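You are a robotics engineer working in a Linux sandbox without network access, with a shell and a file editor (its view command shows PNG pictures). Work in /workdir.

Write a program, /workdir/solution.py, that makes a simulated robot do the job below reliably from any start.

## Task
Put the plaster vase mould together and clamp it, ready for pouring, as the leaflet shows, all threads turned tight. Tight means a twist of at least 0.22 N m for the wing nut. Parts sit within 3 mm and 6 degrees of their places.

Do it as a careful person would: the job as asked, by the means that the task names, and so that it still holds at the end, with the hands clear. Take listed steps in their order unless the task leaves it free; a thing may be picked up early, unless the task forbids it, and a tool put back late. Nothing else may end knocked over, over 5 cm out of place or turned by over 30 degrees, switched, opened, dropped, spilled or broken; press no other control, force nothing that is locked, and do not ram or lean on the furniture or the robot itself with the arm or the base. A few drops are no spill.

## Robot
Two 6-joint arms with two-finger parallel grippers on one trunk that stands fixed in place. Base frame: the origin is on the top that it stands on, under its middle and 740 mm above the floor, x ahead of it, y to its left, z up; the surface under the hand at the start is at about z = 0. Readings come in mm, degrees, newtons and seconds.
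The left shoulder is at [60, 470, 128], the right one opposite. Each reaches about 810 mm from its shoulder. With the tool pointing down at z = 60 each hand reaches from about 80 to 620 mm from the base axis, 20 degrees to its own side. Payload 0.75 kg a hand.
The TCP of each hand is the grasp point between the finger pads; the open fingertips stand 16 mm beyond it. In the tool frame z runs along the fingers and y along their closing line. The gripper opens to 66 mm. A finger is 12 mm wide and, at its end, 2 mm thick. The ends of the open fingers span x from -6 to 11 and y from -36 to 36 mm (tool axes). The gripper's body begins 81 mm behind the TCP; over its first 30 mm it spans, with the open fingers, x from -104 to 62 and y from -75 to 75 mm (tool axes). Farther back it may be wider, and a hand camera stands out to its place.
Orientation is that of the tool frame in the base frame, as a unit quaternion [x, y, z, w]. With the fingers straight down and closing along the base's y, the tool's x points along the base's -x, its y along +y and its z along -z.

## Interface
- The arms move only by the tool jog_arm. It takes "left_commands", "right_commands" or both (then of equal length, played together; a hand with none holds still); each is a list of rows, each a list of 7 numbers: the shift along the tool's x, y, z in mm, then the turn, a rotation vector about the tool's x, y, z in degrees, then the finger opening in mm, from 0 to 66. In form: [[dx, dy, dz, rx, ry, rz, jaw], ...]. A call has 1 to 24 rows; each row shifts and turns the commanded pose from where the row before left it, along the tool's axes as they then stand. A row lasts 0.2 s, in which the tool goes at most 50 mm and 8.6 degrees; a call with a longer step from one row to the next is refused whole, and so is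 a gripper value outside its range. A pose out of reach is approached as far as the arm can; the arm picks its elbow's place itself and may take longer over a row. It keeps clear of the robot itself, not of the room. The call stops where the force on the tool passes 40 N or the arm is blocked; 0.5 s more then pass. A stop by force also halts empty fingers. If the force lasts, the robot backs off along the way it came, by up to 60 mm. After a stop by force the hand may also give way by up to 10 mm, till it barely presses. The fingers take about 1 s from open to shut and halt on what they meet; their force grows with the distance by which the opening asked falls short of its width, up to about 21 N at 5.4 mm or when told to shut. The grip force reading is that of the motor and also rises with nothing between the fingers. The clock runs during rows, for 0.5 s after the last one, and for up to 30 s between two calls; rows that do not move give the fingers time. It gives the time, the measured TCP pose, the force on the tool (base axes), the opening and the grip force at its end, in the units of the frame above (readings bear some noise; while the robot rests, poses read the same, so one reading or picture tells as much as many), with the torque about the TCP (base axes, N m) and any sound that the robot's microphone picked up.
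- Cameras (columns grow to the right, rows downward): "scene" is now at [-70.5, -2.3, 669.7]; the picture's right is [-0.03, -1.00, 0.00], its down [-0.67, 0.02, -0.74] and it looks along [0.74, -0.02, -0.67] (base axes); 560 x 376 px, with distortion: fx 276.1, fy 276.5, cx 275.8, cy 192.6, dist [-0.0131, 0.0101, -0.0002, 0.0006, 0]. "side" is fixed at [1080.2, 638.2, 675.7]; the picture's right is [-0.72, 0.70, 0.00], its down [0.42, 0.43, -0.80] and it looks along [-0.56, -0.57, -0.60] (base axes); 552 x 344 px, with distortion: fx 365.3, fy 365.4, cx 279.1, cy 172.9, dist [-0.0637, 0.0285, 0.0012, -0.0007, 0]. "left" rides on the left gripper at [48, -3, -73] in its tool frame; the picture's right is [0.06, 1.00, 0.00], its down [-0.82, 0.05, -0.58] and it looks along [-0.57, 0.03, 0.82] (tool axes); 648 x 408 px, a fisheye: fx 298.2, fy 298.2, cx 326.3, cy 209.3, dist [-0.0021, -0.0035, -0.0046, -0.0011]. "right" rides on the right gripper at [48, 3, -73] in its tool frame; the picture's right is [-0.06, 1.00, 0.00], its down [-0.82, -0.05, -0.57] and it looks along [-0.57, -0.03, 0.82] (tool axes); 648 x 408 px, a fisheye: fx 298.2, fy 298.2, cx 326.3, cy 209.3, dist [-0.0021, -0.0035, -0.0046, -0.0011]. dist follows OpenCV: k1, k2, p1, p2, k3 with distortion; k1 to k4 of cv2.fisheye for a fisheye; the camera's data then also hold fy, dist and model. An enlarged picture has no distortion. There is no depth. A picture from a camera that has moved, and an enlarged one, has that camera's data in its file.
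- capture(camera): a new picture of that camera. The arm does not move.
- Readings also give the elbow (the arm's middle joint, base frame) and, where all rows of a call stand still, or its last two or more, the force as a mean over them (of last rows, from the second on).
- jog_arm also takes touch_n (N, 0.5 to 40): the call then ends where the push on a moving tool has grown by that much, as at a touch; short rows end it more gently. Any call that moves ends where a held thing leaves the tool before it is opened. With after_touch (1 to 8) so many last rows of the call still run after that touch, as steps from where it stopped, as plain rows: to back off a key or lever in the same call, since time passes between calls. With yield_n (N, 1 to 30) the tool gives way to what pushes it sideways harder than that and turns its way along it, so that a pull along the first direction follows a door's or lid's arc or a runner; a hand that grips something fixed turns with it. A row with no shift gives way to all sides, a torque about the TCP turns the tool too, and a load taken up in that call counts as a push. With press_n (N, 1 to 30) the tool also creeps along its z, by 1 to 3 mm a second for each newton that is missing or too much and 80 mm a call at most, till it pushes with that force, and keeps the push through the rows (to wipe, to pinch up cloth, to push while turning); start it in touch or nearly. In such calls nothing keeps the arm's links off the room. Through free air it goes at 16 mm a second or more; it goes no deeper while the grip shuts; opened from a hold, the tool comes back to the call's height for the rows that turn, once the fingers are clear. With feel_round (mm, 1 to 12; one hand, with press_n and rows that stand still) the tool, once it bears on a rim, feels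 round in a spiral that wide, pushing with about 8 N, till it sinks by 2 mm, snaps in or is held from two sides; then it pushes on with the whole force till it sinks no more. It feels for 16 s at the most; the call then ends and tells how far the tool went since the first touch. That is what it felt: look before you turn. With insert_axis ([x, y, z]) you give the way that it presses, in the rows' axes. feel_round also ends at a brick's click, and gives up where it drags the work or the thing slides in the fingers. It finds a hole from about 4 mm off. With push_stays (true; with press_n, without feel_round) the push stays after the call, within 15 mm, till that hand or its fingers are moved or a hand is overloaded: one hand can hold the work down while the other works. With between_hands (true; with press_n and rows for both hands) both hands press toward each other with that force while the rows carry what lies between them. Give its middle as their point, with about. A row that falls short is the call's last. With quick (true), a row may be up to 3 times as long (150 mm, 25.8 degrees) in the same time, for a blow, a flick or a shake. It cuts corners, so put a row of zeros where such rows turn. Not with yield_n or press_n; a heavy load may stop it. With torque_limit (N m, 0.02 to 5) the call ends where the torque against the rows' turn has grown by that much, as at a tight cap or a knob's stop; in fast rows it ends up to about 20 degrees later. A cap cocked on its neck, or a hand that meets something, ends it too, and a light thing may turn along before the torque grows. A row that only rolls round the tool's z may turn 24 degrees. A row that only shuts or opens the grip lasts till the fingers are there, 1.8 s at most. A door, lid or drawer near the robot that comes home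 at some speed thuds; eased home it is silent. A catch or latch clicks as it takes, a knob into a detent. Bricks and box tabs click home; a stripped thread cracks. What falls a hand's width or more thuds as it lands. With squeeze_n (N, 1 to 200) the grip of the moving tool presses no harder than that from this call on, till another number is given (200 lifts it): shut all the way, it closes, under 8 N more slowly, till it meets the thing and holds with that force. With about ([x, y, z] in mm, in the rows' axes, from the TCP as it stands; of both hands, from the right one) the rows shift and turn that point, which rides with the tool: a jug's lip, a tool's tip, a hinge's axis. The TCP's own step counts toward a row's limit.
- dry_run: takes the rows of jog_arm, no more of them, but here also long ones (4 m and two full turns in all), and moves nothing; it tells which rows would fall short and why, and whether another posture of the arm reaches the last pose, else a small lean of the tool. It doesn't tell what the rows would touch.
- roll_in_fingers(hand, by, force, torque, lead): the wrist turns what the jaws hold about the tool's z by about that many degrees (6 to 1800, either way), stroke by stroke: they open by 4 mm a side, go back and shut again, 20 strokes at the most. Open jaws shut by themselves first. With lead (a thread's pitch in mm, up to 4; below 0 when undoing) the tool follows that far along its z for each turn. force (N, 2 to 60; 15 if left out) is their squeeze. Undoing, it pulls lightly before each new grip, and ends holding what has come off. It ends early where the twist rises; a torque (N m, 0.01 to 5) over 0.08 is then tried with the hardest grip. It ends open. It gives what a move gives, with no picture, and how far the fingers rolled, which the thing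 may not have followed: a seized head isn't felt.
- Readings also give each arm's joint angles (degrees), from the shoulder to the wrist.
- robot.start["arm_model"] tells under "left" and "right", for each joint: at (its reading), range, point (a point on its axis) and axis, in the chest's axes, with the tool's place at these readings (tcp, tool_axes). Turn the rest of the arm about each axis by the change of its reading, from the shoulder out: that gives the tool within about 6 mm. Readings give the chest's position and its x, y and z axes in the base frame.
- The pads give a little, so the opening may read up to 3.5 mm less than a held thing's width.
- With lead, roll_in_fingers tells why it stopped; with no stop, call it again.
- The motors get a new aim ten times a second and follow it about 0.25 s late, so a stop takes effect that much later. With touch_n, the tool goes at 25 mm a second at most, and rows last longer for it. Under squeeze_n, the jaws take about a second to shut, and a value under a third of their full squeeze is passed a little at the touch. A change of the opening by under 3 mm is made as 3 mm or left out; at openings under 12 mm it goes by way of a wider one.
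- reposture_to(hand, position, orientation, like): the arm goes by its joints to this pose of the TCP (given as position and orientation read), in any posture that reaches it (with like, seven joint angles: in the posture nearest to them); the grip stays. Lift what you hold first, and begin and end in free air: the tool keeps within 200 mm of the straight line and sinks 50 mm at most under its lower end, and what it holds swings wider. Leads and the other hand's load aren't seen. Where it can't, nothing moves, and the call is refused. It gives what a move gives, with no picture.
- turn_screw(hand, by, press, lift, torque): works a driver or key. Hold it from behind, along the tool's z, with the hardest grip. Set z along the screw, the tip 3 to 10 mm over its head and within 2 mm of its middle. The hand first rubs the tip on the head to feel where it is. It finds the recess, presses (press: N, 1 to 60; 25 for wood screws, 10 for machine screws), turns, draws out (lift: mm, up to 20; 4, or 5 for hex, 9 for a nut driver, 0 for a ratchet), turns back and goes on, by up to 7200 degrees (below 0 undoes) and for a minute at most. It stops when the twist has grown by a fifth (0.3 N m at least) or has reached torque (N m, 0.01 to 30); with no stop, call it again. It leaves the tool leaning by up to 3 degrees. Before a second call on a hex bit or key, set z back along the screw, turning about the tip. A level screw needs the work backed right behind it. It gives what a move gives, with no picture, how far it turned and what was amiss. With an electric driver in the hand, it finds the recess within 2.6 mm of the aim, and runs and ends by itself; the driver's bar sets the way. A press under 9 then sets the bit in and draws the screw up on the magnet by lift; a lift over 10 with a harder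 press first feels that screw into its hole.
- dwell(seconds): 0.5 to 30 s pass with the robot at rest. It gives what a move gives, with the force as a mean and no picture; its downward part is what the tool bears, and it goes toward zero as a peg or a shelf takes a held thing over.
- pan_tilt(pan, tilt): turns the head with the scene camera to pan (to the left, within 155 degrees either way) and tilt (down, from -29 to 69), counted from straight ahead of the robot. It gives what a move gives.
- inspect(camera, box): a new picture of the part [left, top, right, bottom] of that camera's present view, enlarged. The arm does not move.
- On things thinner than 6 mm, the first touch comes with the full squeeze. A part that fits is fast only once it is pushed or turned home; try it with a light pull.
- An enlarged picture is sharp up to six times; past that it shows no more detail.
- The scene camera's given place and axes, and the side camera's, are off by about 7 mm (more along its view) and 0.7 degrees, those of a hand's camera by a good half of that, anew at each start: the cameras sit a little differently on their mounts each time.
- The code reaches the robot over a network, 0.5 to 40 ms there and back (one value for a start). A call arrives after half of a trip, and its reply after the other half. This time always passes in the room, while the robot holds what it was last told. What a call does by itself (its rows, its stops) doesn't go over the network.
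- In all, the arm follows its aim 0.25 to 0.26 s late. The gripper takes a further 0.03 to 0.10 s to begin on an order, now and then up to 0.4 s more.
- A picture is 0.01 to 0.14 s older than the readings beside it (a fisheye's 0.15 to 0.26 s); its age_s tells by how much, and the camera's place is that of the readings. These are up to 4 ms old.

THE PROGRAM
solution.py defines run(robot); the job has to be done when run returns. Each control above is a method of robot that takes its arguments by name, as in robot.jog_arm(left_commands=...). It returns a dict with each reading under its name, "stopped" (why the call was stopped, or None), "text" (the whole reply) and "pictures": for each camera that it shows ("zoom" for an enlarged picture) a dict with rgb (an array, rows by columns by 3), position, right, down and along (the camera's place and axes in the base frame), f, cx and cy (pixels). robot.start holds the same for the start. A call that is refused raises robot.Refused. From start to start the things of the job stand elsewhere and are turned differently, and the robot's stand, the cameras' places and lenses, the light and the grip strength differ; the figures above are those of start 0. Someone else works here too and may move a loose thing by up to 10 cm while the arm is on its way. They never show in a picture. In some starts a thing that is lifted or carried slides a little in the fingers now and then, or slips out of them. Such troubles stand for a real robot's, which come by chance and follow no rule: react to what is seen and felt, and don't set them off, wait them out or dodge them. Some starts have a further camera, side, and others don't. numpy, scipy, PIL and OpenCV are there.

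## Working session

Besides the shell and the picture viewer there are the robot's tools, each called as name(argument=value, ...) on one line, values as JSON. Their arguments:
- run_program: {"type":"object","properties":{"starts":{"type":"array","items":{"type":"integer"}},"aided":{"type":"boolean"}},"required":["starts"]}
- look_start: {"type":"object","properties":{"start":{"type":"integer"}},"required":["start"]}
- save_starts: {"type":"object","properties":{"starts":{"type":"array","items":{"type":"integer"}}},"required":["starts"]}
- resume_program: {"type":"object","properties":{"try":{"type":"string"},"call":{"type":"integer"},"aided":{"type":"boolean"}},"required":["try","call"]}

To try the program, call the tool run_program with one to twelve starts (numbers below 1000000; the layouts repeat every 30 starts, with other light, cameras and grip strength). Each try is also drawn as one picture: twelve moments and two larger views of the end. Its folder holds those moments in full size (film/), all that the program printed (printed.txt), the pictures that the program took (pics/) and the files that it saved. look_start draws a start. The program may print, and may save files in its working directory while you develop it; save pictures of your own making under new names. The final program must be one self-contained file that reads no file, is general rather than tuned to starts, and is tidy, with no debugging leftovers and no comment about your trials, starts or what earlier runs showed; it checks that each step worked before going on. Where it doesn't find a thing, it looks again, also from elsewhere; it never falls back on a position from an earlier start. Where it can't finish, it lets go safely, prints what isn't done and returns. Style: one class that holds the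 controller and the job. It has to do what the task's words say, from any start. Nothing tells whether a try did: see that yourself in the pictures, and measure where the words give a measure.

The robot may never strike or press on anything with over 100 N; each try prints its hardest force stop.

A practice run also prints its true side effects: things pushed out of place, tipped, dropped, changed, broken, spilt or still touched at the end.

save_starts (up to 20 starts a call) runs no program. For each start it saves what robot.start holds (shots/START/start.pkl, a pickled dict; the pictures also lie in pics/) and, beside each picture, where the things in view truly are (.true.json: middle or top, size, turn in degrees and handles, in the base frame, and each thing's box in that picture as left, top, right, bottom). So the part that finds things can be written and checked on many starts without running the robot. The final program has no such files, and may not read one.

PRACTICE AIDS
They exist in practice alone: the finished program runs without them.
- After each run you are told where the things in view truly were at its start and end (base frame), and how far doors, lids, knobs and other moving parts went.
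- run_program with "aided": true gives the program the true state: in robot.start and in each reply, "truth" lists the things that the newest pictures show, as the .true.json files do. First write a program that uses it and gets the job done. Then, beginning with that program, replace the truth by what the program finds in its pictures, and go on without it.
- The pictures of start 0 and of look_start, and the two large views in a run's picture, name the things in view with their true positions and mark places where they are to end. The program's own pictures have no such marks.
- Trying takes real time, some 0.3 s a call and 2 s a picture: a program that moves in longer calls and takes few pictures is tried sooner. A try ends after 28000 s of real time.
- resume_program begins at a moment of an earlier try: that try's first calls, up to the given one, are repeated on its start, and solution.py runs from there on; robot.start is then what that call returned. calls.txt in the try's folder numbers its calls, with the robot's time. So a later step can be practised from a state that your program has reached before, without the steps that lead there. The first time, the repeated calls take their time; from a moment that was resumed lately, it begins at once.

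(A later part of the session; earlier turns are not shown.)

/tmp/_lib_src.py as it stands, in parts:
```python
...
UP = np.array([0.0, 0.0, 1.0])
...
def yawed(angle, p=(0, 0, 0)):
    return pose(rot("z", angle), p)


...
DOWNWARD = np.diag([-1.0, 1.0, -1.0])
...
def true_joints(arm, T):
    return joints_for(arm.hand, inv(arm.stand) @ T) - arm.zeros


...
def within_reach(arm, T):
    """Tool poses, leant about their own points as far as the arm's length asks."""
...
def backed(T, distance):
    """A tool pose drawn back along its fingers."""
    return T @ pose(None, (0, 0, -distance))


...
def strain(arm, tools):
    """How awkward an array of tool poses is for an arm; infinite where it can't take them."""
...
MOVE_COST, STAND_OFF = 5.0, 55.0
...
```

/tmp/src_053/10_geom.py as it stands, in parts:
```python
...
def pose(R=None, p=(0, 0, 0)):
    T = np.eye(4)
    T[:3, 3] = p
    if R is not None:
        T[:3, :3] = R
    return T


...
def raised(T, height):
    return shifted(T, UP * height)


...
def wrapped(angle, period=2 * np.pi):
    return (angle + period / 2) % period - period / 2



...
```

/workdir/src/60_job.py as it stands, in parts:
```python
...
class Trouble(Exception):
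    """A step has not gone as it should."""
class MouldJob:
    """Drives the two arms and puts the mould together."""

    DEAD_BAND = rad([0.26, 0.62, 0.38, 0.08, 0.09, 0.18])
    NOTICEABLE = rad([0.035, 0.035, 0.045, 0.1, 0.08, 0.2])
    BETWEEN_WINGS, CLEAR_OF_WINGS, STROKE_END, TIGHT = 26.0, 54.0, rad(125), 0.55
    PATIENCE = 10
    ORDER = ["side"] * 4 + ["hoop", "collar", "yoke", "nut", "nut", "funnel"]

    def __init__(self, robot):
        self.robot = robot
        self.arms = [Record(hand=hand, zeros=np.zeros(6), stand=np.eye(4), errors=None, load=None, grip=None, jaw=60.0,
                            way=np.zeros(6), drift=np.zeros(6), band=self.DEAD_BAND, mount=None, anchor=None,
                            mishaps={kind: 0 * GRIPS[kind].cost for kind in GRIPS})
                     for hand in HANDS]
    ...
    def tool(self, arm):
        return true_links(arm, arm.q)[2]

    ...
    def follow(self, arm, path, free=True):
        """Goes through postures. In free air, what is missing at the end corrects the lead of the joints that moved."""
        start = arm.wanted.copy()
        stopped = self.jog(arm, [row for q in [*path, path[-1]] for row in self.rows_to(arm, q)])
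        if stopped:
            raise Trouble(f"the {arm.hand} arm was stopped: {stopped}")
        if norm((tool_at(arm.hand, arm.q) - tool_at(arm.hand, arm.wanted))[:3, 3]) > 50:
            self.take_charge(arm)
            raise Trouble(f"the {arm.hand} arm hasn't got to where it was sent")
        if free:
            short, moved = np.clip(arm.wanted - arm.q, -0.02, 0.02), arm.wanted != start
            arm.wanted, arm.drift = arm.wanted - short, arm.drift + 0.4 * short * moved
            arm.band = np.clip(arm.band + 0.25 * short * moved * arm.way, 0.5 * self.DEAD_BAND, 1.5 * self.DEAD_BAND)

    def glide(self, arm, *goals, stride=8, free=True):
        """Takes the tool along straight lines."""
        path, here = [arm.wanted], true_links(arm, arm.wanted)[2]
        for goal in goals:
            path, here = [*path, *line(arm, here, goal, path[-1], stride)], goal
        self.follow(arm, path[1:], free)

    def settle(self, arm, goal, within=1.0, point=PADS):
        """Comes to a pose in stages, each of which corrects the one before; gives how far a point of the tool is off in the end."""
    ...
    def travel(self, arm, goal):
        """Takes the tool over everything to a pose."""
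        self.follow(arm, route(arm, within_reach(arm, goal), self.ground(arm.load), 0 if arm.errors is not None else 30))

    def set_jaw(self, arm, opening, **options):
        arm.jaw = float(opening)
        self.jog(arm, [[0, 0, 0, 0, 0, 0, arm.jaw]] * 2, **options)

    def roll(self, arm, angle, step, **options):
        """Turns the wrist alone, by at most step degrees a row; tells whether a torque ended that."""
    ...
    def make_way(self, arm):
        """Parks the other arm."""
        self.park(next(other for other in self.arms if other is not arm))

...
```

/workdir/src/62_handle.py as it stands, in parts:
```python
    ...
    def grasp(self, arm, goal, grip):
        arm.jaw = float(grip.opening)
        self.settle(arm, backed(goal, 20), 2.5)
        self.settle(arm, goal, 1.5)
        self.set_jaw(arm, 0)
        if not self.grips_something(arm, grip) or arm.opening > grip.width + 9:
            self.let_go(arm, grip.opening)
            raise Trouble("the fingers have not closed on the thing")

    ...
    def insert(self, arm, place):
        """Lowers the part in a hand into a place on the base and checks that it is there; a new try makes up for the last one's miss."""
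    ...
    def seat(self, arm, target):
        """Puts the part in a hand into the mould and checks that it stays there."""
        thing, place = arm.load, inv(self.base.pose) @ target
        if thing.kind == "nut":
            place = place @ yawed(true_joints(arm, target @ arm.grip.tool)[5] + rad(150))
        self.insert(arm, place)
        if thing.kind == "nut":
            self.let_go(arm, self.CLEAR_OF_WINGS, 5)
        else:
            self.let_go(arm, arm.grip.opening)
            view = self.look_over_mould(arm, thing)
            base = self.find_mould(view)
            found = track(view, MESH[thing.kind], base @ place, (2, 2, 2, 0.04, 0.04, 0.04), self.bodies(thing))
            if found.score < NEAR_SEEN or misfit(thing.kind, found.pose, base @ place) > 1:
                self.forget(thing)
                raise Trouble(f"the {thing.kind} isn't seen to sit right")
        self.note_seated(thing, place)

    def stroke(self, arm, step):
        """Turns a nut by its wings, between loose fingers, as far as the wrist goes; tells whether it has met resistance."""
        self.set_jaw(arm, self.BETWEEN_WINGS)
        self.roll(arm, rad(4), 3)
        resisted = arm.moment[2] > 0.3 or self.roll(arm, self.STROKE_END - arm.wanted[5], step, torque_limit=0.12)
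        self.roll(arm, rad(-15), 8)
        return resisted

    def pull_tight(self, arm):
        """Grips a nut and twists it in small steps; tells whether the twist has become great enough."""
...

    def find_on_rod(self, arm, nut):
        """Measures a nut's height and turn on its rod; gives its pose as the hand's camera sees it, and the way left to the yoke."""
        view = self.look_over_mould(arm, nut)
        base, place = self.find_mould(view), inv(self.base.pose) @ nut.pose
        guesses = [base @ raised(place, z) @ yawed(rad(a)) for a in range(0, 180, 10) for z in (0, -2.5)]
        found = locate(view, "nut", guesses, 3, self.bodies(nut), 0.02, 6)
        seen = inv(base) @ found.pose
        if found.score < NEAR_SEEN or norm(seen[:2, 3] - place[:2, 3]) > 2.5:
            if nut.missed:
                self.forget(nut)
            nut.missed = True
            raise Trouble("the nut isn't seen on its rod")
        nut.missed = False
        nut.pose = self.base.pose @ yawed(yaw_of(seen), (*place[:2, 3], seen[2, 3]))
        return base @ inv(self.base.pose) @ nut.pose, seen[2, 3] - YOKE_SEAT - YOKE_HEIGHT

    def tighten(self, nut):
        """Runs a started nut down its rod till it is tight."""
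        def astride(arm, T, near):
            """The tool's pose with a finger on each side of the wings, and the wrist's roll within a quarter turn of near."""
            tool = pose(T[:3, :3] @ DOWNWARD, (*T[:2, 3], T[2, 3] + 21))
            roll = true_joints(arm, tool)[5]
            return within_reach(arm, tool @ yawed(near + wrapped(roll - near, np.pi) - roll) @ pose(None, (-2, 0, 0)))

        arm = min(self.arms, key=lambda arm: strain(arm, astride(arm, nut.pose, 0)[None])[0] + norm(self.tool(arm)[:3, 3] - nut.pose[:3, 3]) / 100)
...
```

```bash
cd /workdir && grep -n "force on the tool" -B6 -A3 runs/062_start115/log.txt | cut -c1-170; python3 - <<'EOF'
import sys; sys.path.insert(0,'tools'); from ed import *
f='src/60_job.py'
sub(f,"[:3, 3]) > 50:","[:3, 3]) > (50 if free else 90):")
f='src/62_handle.py'
cut(f,"    def tighten(self",None,'''    def get_round(self, arm, spot):
        """Brings the fingers down on both sides of a nut; they creep up as they turn it."""
        goal = astride(arm, spot, arm.wanted[5])
        if norm(self.tool(arm)[:3, 3] - goal[:3, 3]) > 2.5 and self.settle(arm, goal, 1.2) > 4:
            raise Trouble("the fingers don't get round the nut")

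    def tighten(self, nut):
        """Runs a started nut down its rod till it is tight."""
        spot, tight = nut.pose[:3, 3], False
        arm = min(self.arms, key=lambda arm: strain(arm, astride(arm, spot, 0)[None])[0] + norm(self.tool(arm)[:3, 3] - spot) / 100)
        if norm(self.tool(arm)[:3, 3] - spot) > 40:
            self.make_way(arm)
            arm.jaw = self.CLEAR_OF_WINGS
            self.travel(arm, raised(astride(arm, spot, 0), 25))
        for _ in range(8):
            seen, left = self.find_on_rod(arm, nut)
            if tight and left < 3.3:
                nut.tight = True
                return self.glide(arm, backed(self.tool(arm), STAND_OFF))
            if tight:
                raise Trouble("the nut is stuck above the yoke")
            across = true_joints(arm, pose(seen[:3, :3] @ DOWNWARD, seen[:3, 3]))[5]
            for k in range(4):
                self.roll(arm, (rad(-75) if k else wrapped(across + rad(30), np.pi) - rad(30)) - arm.wanted[5], 22)
                self.get_round(arm, seen[:3, 3] - k * STROKE_LEAD * UP)
                if resisted := self.stroke(arm, 18 if left - k * STROKE_LEAD > 3 else 9):
                    self.get_round(arm, seen[:3, 3] - (k + 1) * STROKE_LEAD * UP)
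                    tight = self.pull_tight(arm)
                self.set_jaw(arm, self.CLEAR_OF_WINGS)
                if resisted:
                    self.glide(arm, raised(self.tool(arm), 20))
                    break
        raise Trouble("the nut doesn't become tight")
''')
sub(f,'''        self.set_jaw(arm, 0)
        for _ in range(12):
''','''        self.set_jaw(arm, 0)
        for _ in range(12 if arm.opening > 8 else 0):
''')
EOF
cat src/52_grips.py | sed -n 1,90p | cut -c1-200; grep -n "def wrapped" -A3 src/10_geom.py; sed -n 1,12p src/25_models.py
```

```text
190-   v67 base score 0.94 share 0.03 moved [-0.   0.2 -0.1  0.   0.  -0.1]
191-   settle 3 calls, left [0.  0.2 0.5]
192-   press 28.5 21>20.2 12>10.7 3>1.8
193-   v68 yoke score 0.83 share 0.66 moved [-0.1  0.1 -0.  -0.   0.3 -0. ]
194-   v68 base score 0.77 share 0.07 moved [-0.3  0.1  0.2 -0.   0.1 -0.1]
195-   misfit 0.54 [ 0.3 -1.3 -0.5  0.4  0.5  0.3]
196:   STOPPED stopped in row 3 (left hand): the force on the tool passed its limit at 40 N (the readings are from after the stop); the commanded pose is now the measured
197-   v69 base score 0.84 share 0.14 moved [ 0.1 -0.  -0.4 -0.   0.1 -0.2]
198-   v69 yoke score 0.91 share 0.71 moved [ 0.8  0.2 -0.7 -0.2  0.5  0. ]
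199-   misfit 0.34 [ 0.1 -0.8 -0.7  0.6  0.1  0. ]


# ---------------------------------------------------------------- grips

def pinch(point, axis, reach, cost, depth=6.0, gap=8.0, seats=True, x=3.0):
    """A place to take a thing: across what lies within reach of a point along an axis, so deep behind the fingertips.

    The fingers open by gap beside it; seats tells whether it may go into the mould so; x is its place across the pads.
    """
    return Record(point=np.array(point, float), axis=np.array(axis, float), reach=reach, cost=cost, depth=depth, gap=gap, seats=seats, x=x)


def radial(degrees, radius=1.0, z=0.0):
    return arc(radius, z, rad([degrees]))[0]


def in_wing(degrees):
    return radial(degrees)[[0, 2, 1]]


PINCHES = {
    "base": [pinch((x, 0, 96), radial(a), 9, 0) for x in (-ROD_X, ROD_X) for a in range(0, 180, 15)],
    "side": [pinch(radial(a, 35, 62), radial(a), 16, (a / 30) ** 2, 7, 6) for a in (-30, -15, 0, 15, 30)],
    "hoop": [pinch((0, y, 9), (1, 0, 0), 8, 0) for y in (-62, 62)]
    + [pinch(radial(a, 50.4, 9), radial(a), 4, 1, seats=False) for a in range(0, 360, 15) if abs(a % 180 - 90) > 20],
    "collar": [pinch(radial(a, 34, z), radial(a), 15, cost, 7, 6) for a in range(0, 360, 15) for z, cost in ((11, 0), (15, 1))],
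    "yoke": [pinch((x, 0, 7), (0, 1, 0), 25, abs(x) / 20, 4) for x in (-35, 0, 35)],
    "funnel": [pinch((0, 0, 47), radial(a), 30, 0.5, 5) for a in range(0, 180, 15)]
    + [pinch(radial(a, 25.5, 48), radial(a), 4, 1) for a in range(0, 360, 20)],
    "nut": [pinch((0, 0, 6), (0, 1, 0), 10, 0, 3.5, x=1.5), pinch((0, 0, 17), (1, 0, 0), 25, 0.5, 5, 6, seats=False)]
    + [pinch((0, y, 5.5), UP, 7, cost, depth, 5, seats=False) for y, depth, cost in ((0, 4, 1), (6.5, 4, 2.5), (-6.5, 4, 2.5))]
    + [pinch((s * 14.2, 0, 12.3), in_wing(-s * 32.7), 9, cost, depth, 5, seats=False) for s in (1, -1) for depth, cost in ((6, 0), (3.5, 2))]
    + [pinch((s * 6, 0, 10.3), in_wing(s * 35.3), 22, 3, 5, 6, seats=False) for s in (1, -1)],
}


def grips_of(kind):
    """All ways to take a thing: the tool's poses in its frame, with widths, openings and costs."""
    found = []
    for place in PINCHES[kind]:
        away = CLOUD[kind] - place.point
        along = away @ place.axis
        ends = along[(norm(np.cross(away, place.axis), axis=1) < 0.6 * place.depth) & (np.abs(along) < place.reach)]
        middle, width = place.point + place.axis * (ends.max() + ends.min()) / 2, np.ptp(ends)
        opening = min(width + 2 * place.gap, 66)
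        first = unit(np.cross(place.axis, (0, 1, 0) if abs(place.axis[2]) > 1e-3 else UP))
        for angle in np.arange(0, 360, 7.5 if kind in ("nut", "side") else 15):
            ahead = rot(place.axis, rad(angle)) @ first
            for closing in (place.axis, -place.axis):
                tool = pose(np.c_[np.cross(closing, ahead), closing, ahead], middle) @ pose(None, (-place.x, 0, place.depth - 16))
                x, y, z = apply(inv(tool), CLOUD[kind]).T
                low, high, inner, outer = finger_section(z)
                swept = (z < 16.5) & (x > low) & (x < high) & (np.abs(y) < opening / 2 + outer + 2)
                early = np.max(np.abs(y[swept]) - inner[swept], initial=0) - width / 2
                if early < 3.5 and not np.any((z < -66) & (np.abs(x) < 65)):
                    seats = place.seats and (kind != "nut" or ahead[2] < -0.999)
                    found.append((tool, width, opening, place.cost + max(early, 0) ** 2 / 8, seats))
    return table_of(found)


def stud_grips():
    """The ways to take a lying side by its stud, with an edge of each finger flat on the top face."""
    found = []
    for a in range(0, 360, 15):
        ahead, closing = -radial(a, np.cos(rad(13)), np.sin(rad(13))), -radial(a + 90)
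        tips = pose(np.c_[np.cross(closing, ahead), closing, ahead], STUD - radial(a, 4.5, 0.5))
        found.append((tips @ pose(None, (-8.65, 0, -16)), 9.5, 22.0, 0.0, False))
    return table_of(found)


def table_of(grips):
    return Record(**dict(zip(("tool", "width", "opening", "cost", "seats"), map(np.array, zip(*grips)))))


def one_of(grips, k):
    return Record(**{name: values[k] for name, values in vars(grips).items()})


def alike(grips, grip):
    """Which of the grips are much the same as one."""
    change = inv(grip.tool) @ grips.tool
    return (norm(change[:, :3, 3], axis=1) < 12) & (np.trace(change[:, :3, :3], axis1=1, axis2=2) > 1 + 2 * np.cos(rad(20)))


GRIPS = {"stud": stud_grips(), **{kind: grips_of(kind) for kind in PINCHES}}
61:def wrapped(angle, period=2 * np.pi):
62-    return (angle + period / 2) % period - period / 2
63-
64-


# ---------------------------------------------------------------- the things (each with its origin on the mould's axis, z up)

BOARD_TOP, BOARD_HALF = 12.0, np.array([165.0, 420.0])
ROD_X, ROD_RADIUS, ROD_SHOULDER, ROD_TOP = 78.0, 6.8, 115.8, 138.2
DISC_TOP, SIDE_HEIGHT, LEDGE, COLLAR_HEIGHT, YOKE_HEIGHT = 28.2, 70.0, 32.0, 18.0, 10.0
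STUD = np.array([35.0, 0.0, SIDE_HEIGHT])


def opening_at(x, y, z, radius, facing=1):
    """The rim of a hole in a level face."""
```

```bash
cd /workdir && python3 - <<'EOF'
import sys; sys.path.insert(0,'tools'); from ed import *
f='src/52_grips.py'
sub(f,"def table_of(grips):",'''def astride(arm, spot, roll):
    """The tool's pose with a finger on each side of a nut that stands at a spot, and the wrist at a roll."""
    tool = within_reach(arm, pose(DOWNWARD, spot + 20.5 * UP))
    return tool @ yawed(roll - true_joints(arm, tool)[5])


def table_of(grips):''')
f='src/62_handle.py'
cut(f,'''        self.set_jaw(arm, 0)
        for _ in range(12 if''',"    def find_on_rod(",'''        self.set_jaw(arm, 0)
        end = arm.wanted[5] + rad(40)
        while arm.opening > 8 and arm.wanted[5] < end and arm.moment[2] <= self.TIGHT:
            self.roll(arm, rad(3.5), 3)
        return arm.moment[2] > self.TIGHT

''')
s=open(f).read().replace("STROKE_LEAD","self.STROKE_LEAD"); open(f,'w').write(s)
sub(f,'''        self.insert(arm, place)
''','''        self.insert(arm, place)
        if thing.kind == "yoke":  # let go at once, as easing off would drag it along the rods
            self.set_jaw(arm, arm.grip.opening)
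''')
f='src/60_job.py'
sub(f,'''    BETWEEN_WINGS, CLEAR_OF_WINGS, STROKE_END, TIGHT = 26.0, 54.0, rad(125), 0.55
''','''    BETWEEN_WINGS, CLEAR_OF_WINGS = 26.0, 54.0  # finger openings at a wing nut
    STROKE_END, STROKE_LEAD = rad(125), 0.625  # the wrist's roll at the end of a stroke, and the nut's way in half a turn
    TIGHT = 0.55  # N m as read, of which up to 0.17 is the wrist's own friction
''')
EOF
sh tools/mk.sh full
```

```text
(no output)
```

run_program(starts=[155,159,161,162,163,168,171,174,179,167,152,150])

```text
start 155: the program ran to its end; ended at 1429 s after 932 calls; force stops 1, the hardest at 40 N; side effects: none; picture: runs/063_start155/film.png
truly, at the start (base frame, mm): mould base middle [418.0, -31.0, 81.0], turned 174.0 degrees; plaster mould side middle [304.0, -263.0, 50.0], turned -137.0 degrees; plaster mould side middle [587.0, -52.0, 50.0], turned -156.0 degrees; plaster mould side middle [399.0, -304.0, 50.0], turned 32.0 degrees; plaster mould side middle [375.0, -385.0, 50.0], turned -84.0 degrees; mould hoop middle [611.0, 187.0, 20.0], turned 30.0 degrees; plaster mould collar middle [565.0, 420.0, 21.0], turned -18.0 degrees; wooden yoke middle [336.0, 284.0, 29.0], turned 90.0 degrees; slip funnel middle [438.0, 283.0, 39.0], turned -13.0 degrees; wing nut middle [364.0, 442.0, 10.0], turned 32.0 degrees; wing nut middle [459.0, 158.0, 21.0], turned 1.0 degrees; vase mould leaflet middle [171.0, 43.0, 133.0], turned 88.0 degrees; mould ware board middle [463.0, 15.0, 16.0], turned 90.0 degrees
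truly, at the end (base frame, mm): mould base middle [392.0, -34.0, 81.0], turned 100.0 degrees; plaster mould side middle [398.0, -67.0, 78.0], turned -80.0 degrees; plaster mould side middle [359.0, -40.0, 78.0], turned -170.0 degrees; plaster mould side middle [424.0, -28.0, 78.0], turned 10.0 degrees; plaster mould side middle [386.0, -1.0, 78.0], turned 100.0 degrees; mould hoop middle [392.0, -35.0, 80.0], turned -80.0 degrees; plaster mould collar middle [392.0, -34.0, 119.0], turned 10.0 degrees; wooden yoke middle [391.0, -34.0, 133.0], turned -80.0 degrees; slip funnel middle [391.0, -34.0, 147.0], turned 84.0 degrees; wing nut middle [406.0, -111.0, 149.0], turned 177.0 degrees; wing nut middle [378.0, 43.0, 149.0], turned 82.0 degrees
Trouble: the left arm was stopped: stopped in row 19 (left hand): the held thing left the tool; the commanded 
Trouble: the left arm was stopped: stopped in row 8 (left hand): the force on the tool passed its limit at 40 
The mould is together and clamped.

start 159: the program ran to its end; ended at 431 s after 345 calls; force stops 0; side effects: none; picture: runs/063_start159/film.png
truly, at the start (base frame, mm): mould base middle [427.0, -49.0, 81.0], turned 90.0 degrees; plaster mould side middle [588.0, -90.0, 50.0], turned -35.0 degrees; plaster mould side middle [481.0, -345.0, 50.0], turned 61.0 degrees; plaster mould side middle [300.0, -191.0, 50.0], turned 179.0 degrees; plaster mould side middle [226.0, -340.0, 18.0], turned -1.0 degrees; mould hoop middle [533.0, 151.0, 20.0], turned 90.0 degrees; plaster mould collar middle [549.0, 340.0, 21.0], turned 131.0 degrees; wooden yoke middle [333.0, 221.0, 29.0], turned 90.0 degrees; slip funnel middle [418.0, 296.0, 41.0], turned 90.0 degrees; wing nut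 middle [614.0, 48.0, 21.0], turned -50.0 degrees; wing nut middle [315.0, 60.0, 21.0], turned -161.0 degrees; vase mould leaflet middle [170.0, -30.0, 133.0], turned 90.0 degrees; mould ware board middle [457.0, -49.0, 16.0], turned 90.0 degrees
truly, at the end (base frame, mm): mould base middle [409.0, -5.0, 81.0], turned 94.0 degrees; plaster mould side middle [408.0, 29.0, 78.0], turned 94.0 degrees; plaster mould side middle [443.0, -2.0, 78.0], turned 3.0 degrees; plaster mould side middle [411.0, -38.0, 78.0], turned -87.0 degrees; plaster mould side middle [226.0, -340.0, 18.0], turned -1.0 degrees; mould hoop middle [530.0, 156.0, 20.0], turned 90.0 degrees; plaster mould collar middle [546.0, 346.0, 21.0], turned 131.0 degrees; wooden yoke middle [330.0, 227.0, 29.0], turned 90.0 degrees; slip funnel middle [415.0, 302.0, 41.0], turned 90.0 degrees; wing nut middle [609.0, 56.0, 20.0], turned -50.0 degrees; wing nut middle [309.0, 65.0, 20.0], turned -161.0 degrees
Trouble: no hand can take the side where it has to go.
Trouble: no hand can take the side where it has to go.
Trouble: no hand can take the side where it has to go.
Trouble: no hand can take the side where it has to go.
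Trouble: no hand can take the side where it has to go.
Trouble: no hand can take the side where it has to go.
Trouble: no hand can take the side where it has to go.
Trouble: no hand can take the side where it has to go.
Trouble: no hand can take the side where it has to go.
Trouble: no hand can take the side where it has to go.
Not done: side, hoop, collar, yoke, nut, nut, funnel.

start 161: the program ran to its end; ended at 1653 s after 1062 calls; force stops 1, the hardest at 40 N; side effects: none; picture: runs/063_start161/film.png
truly, at the start (base frame, mm): mould base middle [594.0, 38.0, 80.0], turned 90.0 degrees; plaster mould side middle [534.0, -170.0, 50.0], turned 173.0 degrees; plaster mould side middle [452.0, -325.0, 50.0], turned 19.0 degrees; plaster mould side middle [619.0, -261.0, 50.0], turned -177.0 degrees; plaster mould side middle [338.0, -288.0, 50.0], turned 120.0 degrees; mould hoop middle [532.0, 263.0, 20.0], turned 90.0 degrees; plaster mould collar middle [585.0, 415.0, 21.0], turned -45.0 degrees; wooden yoke middle [332.0, 332.0, 29.0], turned 90.0 degrees; slip funnel middle [454.0, 382.0, 40.0], turned 178.0 degrees; wing nut middle [412.0, 497.0, 9.0], turned -111.0 degrees; wing nut middle [327.0, 169.0, 20.0], turned 165.0 degrees; vase mould leaflet middle [170.0, 53.0, 133.0], turned 91.0 degrees; mould ware board middle [457.0, 62.0, 16.0], turned 90.0 degrees
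truly, at the end (base frame, mm): mould base middle [403.0, -9.0, 81.0], turned 87.0 degrees; plaster mould side middle [405.0, 24.0, 78.0], turned 87.0 degrees; plaster mould side middle [437.0, -12.0, 78.0], turned -3.0 degrees; plaster mould side middle [370.0, -8.0, 78.0], turned 177.0 degrees; plaster mould side middle [402.0, -43.0, 78.0], turned -93.0 degrees; mould hoop middle [404.0, -11.0, 80.0], turned 87.0 degrees; plaster mould collar middle [404.0, -10.0, 119.0], turned 177.0 degrees; wooden yoke middle [403.0, -10.0, 133.0], turned 87.0 degrees; slip funnel middle [404.0, -11.0, 147.0], turned 118.0 degrees; wing nut middle [399.0, -87.0, 149.0], turned 180.0 degrees; wing nut middle [407.0, 68.0, 149.0], turned 83.0 degrees
Trouble: the left arm was stopped: stopped in row 20 (left hand): the held thing left the tool; the commanded 
Trouble: the left arm was stopped: stopped in row 5 (left hand): the force on the tool passed its limit at 40 
Trouble: the left arm was stopped: stopped in row 5 (left hand): the held thing left the tool; the commanded p
The mould is together and clamped.

start 162: the program ran to its end; ended at 1384 s after 905 calls; force stops 0; side effects: none; picture: runs/063_start162/film.png
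truly, at the start (base frame, mm): mould base middle [424.0, -54.0, 81.0], turned -155.0 degrees; plaster mould side middle [597.0, -109.0, 50.0], turned -84.0 degrees; plaster mould side middle [407.0, -207.0, 50.0], turned 112.0 degrees; plaster mould side middle [513.0, -400.0, 50.0], turned -50.0 degrees; plaster mould side middle [411.0, -391.0, 50.0], turned -61.0 degrees; mould hoop middle [587.0, 150.0, 20.0], turned 37.0 degrees; plaster mould collar middle [602.0, 343.0, 21.0], turned -107.0 degrees; wooden yoke middle [340.0, 258.0, 29.0], turned 89.0 degrees; slip funnel middle [427.0, 331.0, 41.0], turned 89.0 degrees; wing nut middle [408.0, 101.0, 21.0], turned -81.0 degrees; wing nut middle [436.0, 415.0, 9.0], turned -10.0 degrees; vase mould leaflet middle [163.0, 38.0, 133.0], turned 88.0 degrees; mould ware board middle [459.0, -15.0, 16.0], turned 89.0 degrees
truly, at the end (base frame, mm): mould base middle [393.0, 16.0, 81.0], turned -97.0 degrees; plaster mould side middle [360.0, 20.0, 78.0], turned 172.0 degrees; plaster mould side middle [426.0, 11.0, 78.0], turned -7.0 degrees; plaster mould side middle [389.0, -17.0, 78.0], turned -97.0 degrees; plaster mould side middle [398.0, 49.0, 78.0], turned 82.0 degrees; mould hoop middle [392.0, 15.0, 80.0], turned 83.0 degrees; plaster mould collar middle [393.0, 15.0, 119.0], turned 172.0 degrees; wooden yoke middle [393.0, 15.0, 133.0], turned -97.0 degrees; slip funnel middle [393.0, 15.0, 147.0], turned -158.0 degrees; wing nut middle [403.0, 93.0, 149.0], turned -98.0 degrees; wing nut middle [384.0, -61.0, 149.0], turned -174.0 degrees
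The mould is together and clamped.

start 163: the program ran to its end; ended at 1287 s after 828 calls; force stops 0; side effects: none; picture: runs/063_start163/film.png
truly, at the start (base frame, mm): mould base middle [425.0, -30.0, 81.0], turned 90.0 degrees; plaster mould side middle [391.0, -206.0, 50.0], turned 172.0 degrees; plaster mould side middle [463.0, -351.0, 50.0], turned 151.0 degrees; plaster mould side middle [308.0, -184.0, 50.0], turned 171.0 degrees; plaster mould side middle [362.0, -314.0, 50.0], turned -93.0 degrees; mould hoop middle [605.0, -28.0, 20.0], turned 44.0 degrees; plaster mould collar middle [553.0, 361.0, 21.0], turned 140.0 degrees; wooden yoke middle [330.0, 240.0, 29.0], turned 90.0 degrees; slip funnel middle [422.0, 235.0, 39.0], turned -2.0 degrees; wing nut middle [386.0, 406.0, 7.0], turned -149.0 degrees; wing nut middle [284.0, 281.0, 12.0], turned 87.0 degrees; vase mould leaflet middle [164.0, -37.0, 133.0], turned 88.0 degrees; mould ware board middle [455.0, -30.0, 16.0], turned 90.0 degrees
truly, at the end (base frame, mm): mould base middle [395.0, -2.0, 81.0], turned 110.0 degrees; plaster mould side middle [384.0, 29.0, 78.0], turned 110.0 degrees; plaster mould side middle [406.0, -34.0, 78.0], turned -70.0 degrees; plaster mould side middle [426.0, 9.0, 78.0], turned 20.0 degrees; plaster mould side middle [364.0, -14.0, 78.0], turned -160.0 degrees; mould hoop middle [396.0, -3.0, 80.0], turned 110.0 degrees; plaster mould collar middle [395.0, -3.0, 119.0], turned 20.0 degrees; wooden yoke middle [395.0, -3.0, 133.0], turned -70.0 degrees; slip funnel middle [395.0, -3.0, 147.0], turned 111.0 degrees; wing nut middle [421.0, -76.0, 149.0], turned -180.0 degrees; wing nut middle [369.0, 71.0, 149.0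], turned 77.0 degrees
The mould is together and clamped.

start 168: the program ran to its end; ended at 1239 s after 848 calls; force stops 0; side effects: none; picture: runs/063_start168/film.png
truly, at the start (base frame, mm): mould base middle [424.0, -51.0, 81.0], turned 90.0 degrees; plaster mould side middle [501.0, -323.0, 50.0], turned 76.0 degrees; plaster mould side middle [344.0, -318.0, 50.0], turned -18.0 degrees; plaster mould side middle [460.0, -210.0, 50.0], turned -6.0 degrees; plaster mould side middle [585.0, -437.0, 50.0], turned -137.0 degrees; mould hoop middle [588.0, 107.0, 20.0], turned 12.0 degrees; plaster mould collar middle [540.0, 320.0, 21.0], turned 141.0 degrees; wooden yoke middle [331.0, 220.0, 29.0], turned 90.0 degrees; slip funnel middle [396.0, 332.0, 40.0], turned -175.0 degrees; wing nut middle [416.0, 97.0, 20.0], turned -96.0 degrees; wing nut middle [394.0, 179.0, 20.0], turned -170.0 degrees; vase mould leaflet middle [170.0, -30.0, 133.0], turned 90.0 degrees; mould ware board middle [454.0, -51.0, 16.0], turned 90.0 degrees
truly, at the end (base frame, mm): mould base middle [383.0, -34.0, 81.0], turned 86.0 degrees; plaster mould side middle [381.0, -67.0, 78.0], turned -93.0 degrees; plaster mould side middle [416.0, -36.0, 78.0], turned -4.0 degrees; plaster mould side middle [385.0, 0.0, 78.0], turned 86.0 degrees; plaster mould side middle [350.0, -31.0, 78.0], turned 177.0 degrees; mould hoop middle [382.0, -33.0, 80.0], turned 86.0 degrees; plaster mould collar middle [383.0, -34.0, 119.0], turned -4.0 degrees; wooden yoke middle [384.0, -34.0, 133.0], turned -94.0 degrees; slip funnel middle [384.0, -35.0, 147.0], turned 2.0 degrees; wing nut middle [378.0, -111.0, 149.0], turned -178.0 degrees; wing nut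 middle [389.0, 44.0, 149.0], turned 77.0 degrees
The mould is together and clamped.

start 171: the program ran to its end; ended at 1394 s after 912 calls; force stops 0; side effects: none; picture: runs/063_start171/film.png
truly, at the start (base frame, mm): mould base middle [377.0, -80.0, 81.0], turned 90.0 degrees; plaster mould side middle [538.0, -442.0, 50.0], turned -38.0 degrees; plaster mould side middle [606.0, -130.0, 50.0], turned -167.0 degrees; plaster mould side middle [387.0, -429.0, 50.0], turned -76.0 degrees; plaster mould side middle [611.0, -297.0, 50.0], turned -100.0 degrees; mould hoop middle [517.0, 134.0, 20.0], turned -89.0 degrees; plaster mould collar middle [556.0, 314.0, 21.0], turned -40.0 degrees; wooden yoke middle [339.0, 217.0, 29.0], turned 89.0 degrees; slip funnel middle [425.0, 291.0, 41.0], turned 89.0 degrees; wing nut middle [324.0, 58.0, 21.0], turned 150.0 degrees; wing nut middle [397.0, 106.0, 21.0], turned -73.0 degrees; vase mould leaflet middle [162.0, 18.0, 133.0], turned 91.0 degrees; mould ware board middle [461.0, -54.0, 16.0], turned 89.0 degrees
truly, at the end (base frame, mm): mould base middle [371.0, -42.0, 81.0], turned 95.0 degrees; plaster mould side middle [404.0, -40.0, 78.0], turned 5.0 degrees; plaster mould side middle [368.0, -9.0, 78.0], turned 95.0 degrees; plaster mould side middle [374.0, -75.0, 78.0], turned -86.0 degrees; plaster mould side middle [338.0, -45.0, 78.0], turned -175.0 degrees; mould hoop middle [371.0, -43.0, 80.0], turned -84.0 degrees; plaster mould collar middle [371.0, -42.0, 119.0], turned -175.0 degrees; wooden yoke middle [371.0, -43.0, 133.0], turned 95.0 degrees; slip funnel middle [371.0, -42.0, 147.0], turned -144.0 degrees; wing nut middle [364.0, 36.0, 149.0],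 turned -105.0 degrees; wing nut middle [377.0, -120.0, 149.0], turned 180.0 degrees
Trouble: the fingers have not closed on the thing.
The mould is together and clamped.

start 174: the program ran to its end; ended at 1397 s after 907 calls; force stops 0; side effects: none; picture: runs/063_start174/film.png
truly, at the start (base frame, mm): mould base middle [398.0, -213.0, 81.0], turned 97.0 degrees; plaster mould side middle [541.0, -169.0, 50.0], turned -105.0 degrees; plaster mould side middle [611.0, -359.0, 50.0], turned -40.0 degrees; plaster mould side middle [441.0, -372.0, 50.0], turned 98.0 degrees; plaster mould side middle [614.0, -78.0, 50.0], turned 43.0 degrees; mould hoop middle [575.0, 226.0, 20.0], turned -169.0 degrees; plaster mould collar middle [530.0, 369.0, 21.0], turned -9.0 degrees; wooden yoke middle [327.0, 238.0, 29.0], turned 91.0 degrees; slip funnel middle [411.0, 314.0, 41.0], turned 91.0 degrees; wing nut middle [420.0, 217.0, 21.0], turned 159.0 degrees; wing nut middle [592.0, 40.0, 21.0], turned -149.0 degrees; vase mould leaflet middle [164.0, -36.0, 133.0], turned 89.0 degrees; mould ware board middle [457.0, -30.0, 16.0], turned 91.0 degrees
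truly, at the end (base frame, mm): mould base middle [352.0, 11.0, 81.0], turned 92.0 degrees; plaster mould side middle [385.0, 12.0, 78.0], turned 2.0 degrees; plaster mould side middle [351.0, 44.0, 78.0], turned 92.0 degrees; plaster mould side middle [353.0, -22.0, 78.0], turned -88.0 degrees; plaster mould side middle [319.0, 10.0, 78.0], turned -179.0 degrees; mould hoop middle [352.0, 11.0, 80.0], turned -89.0 degrees; plaster mould collar middle [352.0, 11.0, 119.0], turned 91.0 degrees; wooden yoke middle [353.0, 10.0, 133.0], turned -88.0 degrees; slip funnel middle [353.0, 10.0, 147.0], turned 180.0 degrees; wing nut middle [355.0, -67.0, 149.0], turned -176.0 degrees; wing nut middle [350.0, 89.0, 149.0], turned 76.0 degrees
Trouble: the right arm was stopped: stopped in row 4 (right hand): the held thing left the tool; the commanded
The mould is together and clamped.

start 179: the program ran to its end; ended at 1412 s after 942 calls; force stops 0; side effects: none; picture: runs/063_start179/film.png
truly, at the start (base frame, mm): mould base middle [413.0, -94.0, 81.0], turned 153.0 degrees; plaster mould side middle [495.0, -284.0, 50.0], turned 147.0 degrees; plaster mould side middle [614.0, -179.0, 50.0], turned 52.0 degrees; plaster mould side middle [447.0, -475.0, 50.0], turned 24.0 degrees; plaster mould side middle [361.0, -454.0, 50.0], turned -45.0 degrees; mould hoop middle [582.0, 76.0, 20.0], turned 89.0 degrees; plaster mould collar middle [605.0, 255.0, 21.0], turned -154.0 degrees; wooden yoke middle [326.0, 189.0, 29.0], turned 90.0 degrees; slip funnel middle [464.0, 325.0, 39.0], turned 38.0 degrees; wing nut middle [397.0, 79.0, 21.0], turned 30.0 degrees; wing nut middle [416.0, 166.0, 21.0], turned -45.0 degrees; vase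 mould leaflet middle [166.0, -138.0, 133.0], turned 91.0 degrees; mould ware board middle [451.0, -81.0, 16.0], turned 90.0 degrees
truly, at the end (base frame, mm): mould base middle [371.0, -9.0, 81.0], turned 98.0 degrees; plaster mould side middle [366.0, 24.0, 78.0], turned 98.0 degrees; plaster mould side middle [338.0, -14.0, 78.0], turned -171.0 degrees; plaster mould side middle [404.0, -5.0, 78.0], turned 8.0 degrees; plaster mould side middle [375.0, -43.0, 78.0], turned -82.0 degrees; mould hoop middle [371.0, -9.0, 80.0], turned 99.0 degrees; plaster mould collar middle [371.0, -10.0, 119.0], turned -172.0 degrees; wooden yoke middle [370.0, -9.0, 133.0], turned -81.0 degrees; slip funnel middle [370.0, -9.0, 147.0], turned 170.0 degrees; wing nut middle [359.0, 68.0, 149.0], turned 76.0 degrees; wing nut middle [382.0, -86.0, 149.0], turned 179.0 degrees
The mould is together and clamped.

start 167: the program ran to its end; ended at 1447 s after 931 calls; force stops 0; side effects: none; picture: runs/063_start167/film.png
truly, at the start (base frame, mm): mould base middle [399.0, -100.0, 81.0], turned -86.0 degrees; plaster mould side middle [598.0, -416.0, 50.0], turned -54.0 degrees; plaster mould side middle [502.0, -352.0, 50.0], turned -129.0 degrees; plaster mould side middle [576.0, -73.0, 50.0], turned 65.0 degrees; plaster mould side middle [362.0, -308.0, 50.0], turned 34.0 degrees; mould hoop middle [586.0, 37.0, 20.0], turned -95.0 degrees; plaster mould collar middle [576.0, 286.0, 21.0], turned 147.0 degrees; wooden yoke middle [332.0, 200.0, 29.0], turned 90.0 degrees; slip funnel middle [410.0, 316.0, 39.0], turned 110.0 degrees; wing nut middle [475.0, 132.0, 21.0], turned -1.0 degrees; wing nut middle [386.0, 38.0, 21.0], turned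 22.0 degrees; vase mould leaflet middle [172.0, -86.0, 133.0], turned 88.0 degrees; mould ware board middle [458.0, -70.0, 16.0], turned 90.0 degrees
truly, at the end (base frame, mm): mould base middle [390.0, -29.0, 81.0], turned -83.0 degrees; plaster mould side middle [356.0, -33.0, 78.0], turned -173.0 degrees; plaster mould side middle [393.0, -62.0, 78.0], turned -83.0 degrees; plaster mould side middle [385.0, 4.0, 78.0], turned 97.0 degrees; plaster mould side middle [422.0, -26.0, 78.0], turned 7.0 degrees; mould hoop middle [389.0, -29.0, 80.0], turned -84.0 degrees; plaster mould collar middle [389.0, -29.0, 119.0], turned -174.0 degrees; wooden yoke middle [389.0, -30.0, 133.0], turned 97.0 degrees; slip funnel middle [389.0, -31.0, 147.0], turned -92.0 degrees; wing nut middle [399.0, -107.0, 149.0], turned 179.0 degrees; wing nut middle [380.0, 48.0, 149.0], turned 66.0 degrees
Trouble: the nut isn't where it was.
Trouble: the nut gets no nearer to its place.
The mould is together and clamped.

start 152: the program ran to its end; ended at 1469 s after 995 calls; force stops 0; side effects: none; picture: runs/063_start152/film.png
truly, at the start (base frame, mm): mould base middle [425.0, -80.0, 81.0], turned 90.0 degrees; plaster mould side middle [401.0, -373.0, 50.0], turned 16.0 degrees; plaster mould side middle [561.0, -196.0, 50.0], turned -117.0 degrees; plaster mould side middle [579.0, -374.0, 50.0], turned 59.0 degrees; plaster mould side middle [586.0, -447.0, 50.0], turned 80.0 degrees; mould hoop middle [530.0, 120.0, 20.0], turned 90.0 degrees; plaster mould collar middle [563.0, 308.0, 21.0], turned -79.0 degrees; wooden yoke middle [330.0, 190.0, 29.0], turned 90.0 degrees; slip funnel middle [411.0, 202.0, 39.0], turned -36.0 degrees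; wing nut middle [405.0, 100.0, 23.0], turned 90.0 degrees; wing nut middle [300.0, -36.0, 21.0], turned 20.0 degrees; vase mould leaflet middle [169.0, -67.0, 133.0], turned 90.0 degrees; mould ware board middle [455.0, -80.0, 16.0], turned 90.0 degrees
truly, at the end (base frame, mm): mould base middle [407.0, -17.0, 81.0], turned 107.0 degrees; plaster mould side middle [417.0, -49.0, 78.0], turned -73.0 degrees; plaster mould side middle [375.0, -27.0, 78.0], turned -163.0 degrees; plaster mould side middle [439.0, -8.0, 78.0], turned 17.0 degrees; plaster mould side middle [398.0, 15.0, 78.0], turned 107.0 degrees; mould hoop middle [407.0, -17.0, 80.0], turned -74.0 degrees; plaster mould collar middle [407.0, -17.0, 119.0], turned -74.0 degrees; wooden yoke middle [407.0, -17.0, 133.0], turned -74.0 degrees; slip funnel middle [407.0, -17.0, 147.0], turned 109.0 degrees; wing nut middle [385.0, 58.0, 149.0], turned -119.0 degrees; wing nut middle [430.0, -91.0, 149.0], turned 175.0 degrees
Trouble: the right arm was stopped: stopped in row 6 (right hand): the held thing left the tool; the commanded
The mould is together and clamped.

start 150: the program ran to its end; ended at 1469 s after 988 calls; force stops 0; side effects: none; picture: runs/063_start150/film.png
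truly, at the start (base frame, mm): mould base middle [413.0, -26.0, 81.0], turned -169.0 degrees; plaster mould side middle [348.0, -193.0, 50.0], turned -71.0 degrees; plaster mould side middle [460.0, -187.0, 50.0], turned 72.0 degrees; plaster mould side middle [609.0, -62.0, 50.0], turned -32.0 degrees; plaster mould side middle [342.0, -330.0, 50.0], turned -138.0 degrees; mould hoop middle [585.0, 166.0, 20.0], turned 107.0 degrees; plaster mould collar middle [606.0, 372.0, 21.0], turned 30.0 degrees; wooden yoke middle [331.0, 257.0, 29.0], turned 91.0 degrees; slip funnel middle [416.0, 286.0, 39.0], turned 37.0 degrees; wing nut middle [611.0, 8.0, 21.0], turned -176.0 degrees; wing nut middle [473.0, 158.0, 21.0], turned -59.0 degrees; vase mould leaflet middle [166.0, -44.0, 133.0], turned 87.0 degrees; mould ware board middle [460.0, -11.0, 16.0], turned 91.0 degrees
truly, at the end (base frame, mm): mould base middle [389.0, 6.0, 81.0], turned -102.0 degrees; plaster mould side middle [396.0, 38.0, 78.0], turned 78.0 degrees; plaster mould side middle [382.0, -26.0, 78.0], turned -102.0 degrees; plaster mould side middle [356.0, 13.0, 78.0], turned 168.0 degrees; plaster mould side middle [421.0, -1.0, 78.0], turned -13.0 degrees; mould hoop middle [390.0, 6.0, 80.0], turned 79.0 degrees; plaster mould collar middle [389.0, 6.0, 119.0], turned -12.0 degrees; wooden yoke middle [390.0, 6.0, 133.0], turned -102.0 degrees; slip funnel middle [390.0, 6.0, 147.0], turned 149.0 degrees; wing nut middle [373.0, -70.0, 149.0], turned -178.0 degrees; wing nut middle [404.0, 83.0, 149.0], turned 67.0 degrees
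The mould is together and clamped.
```

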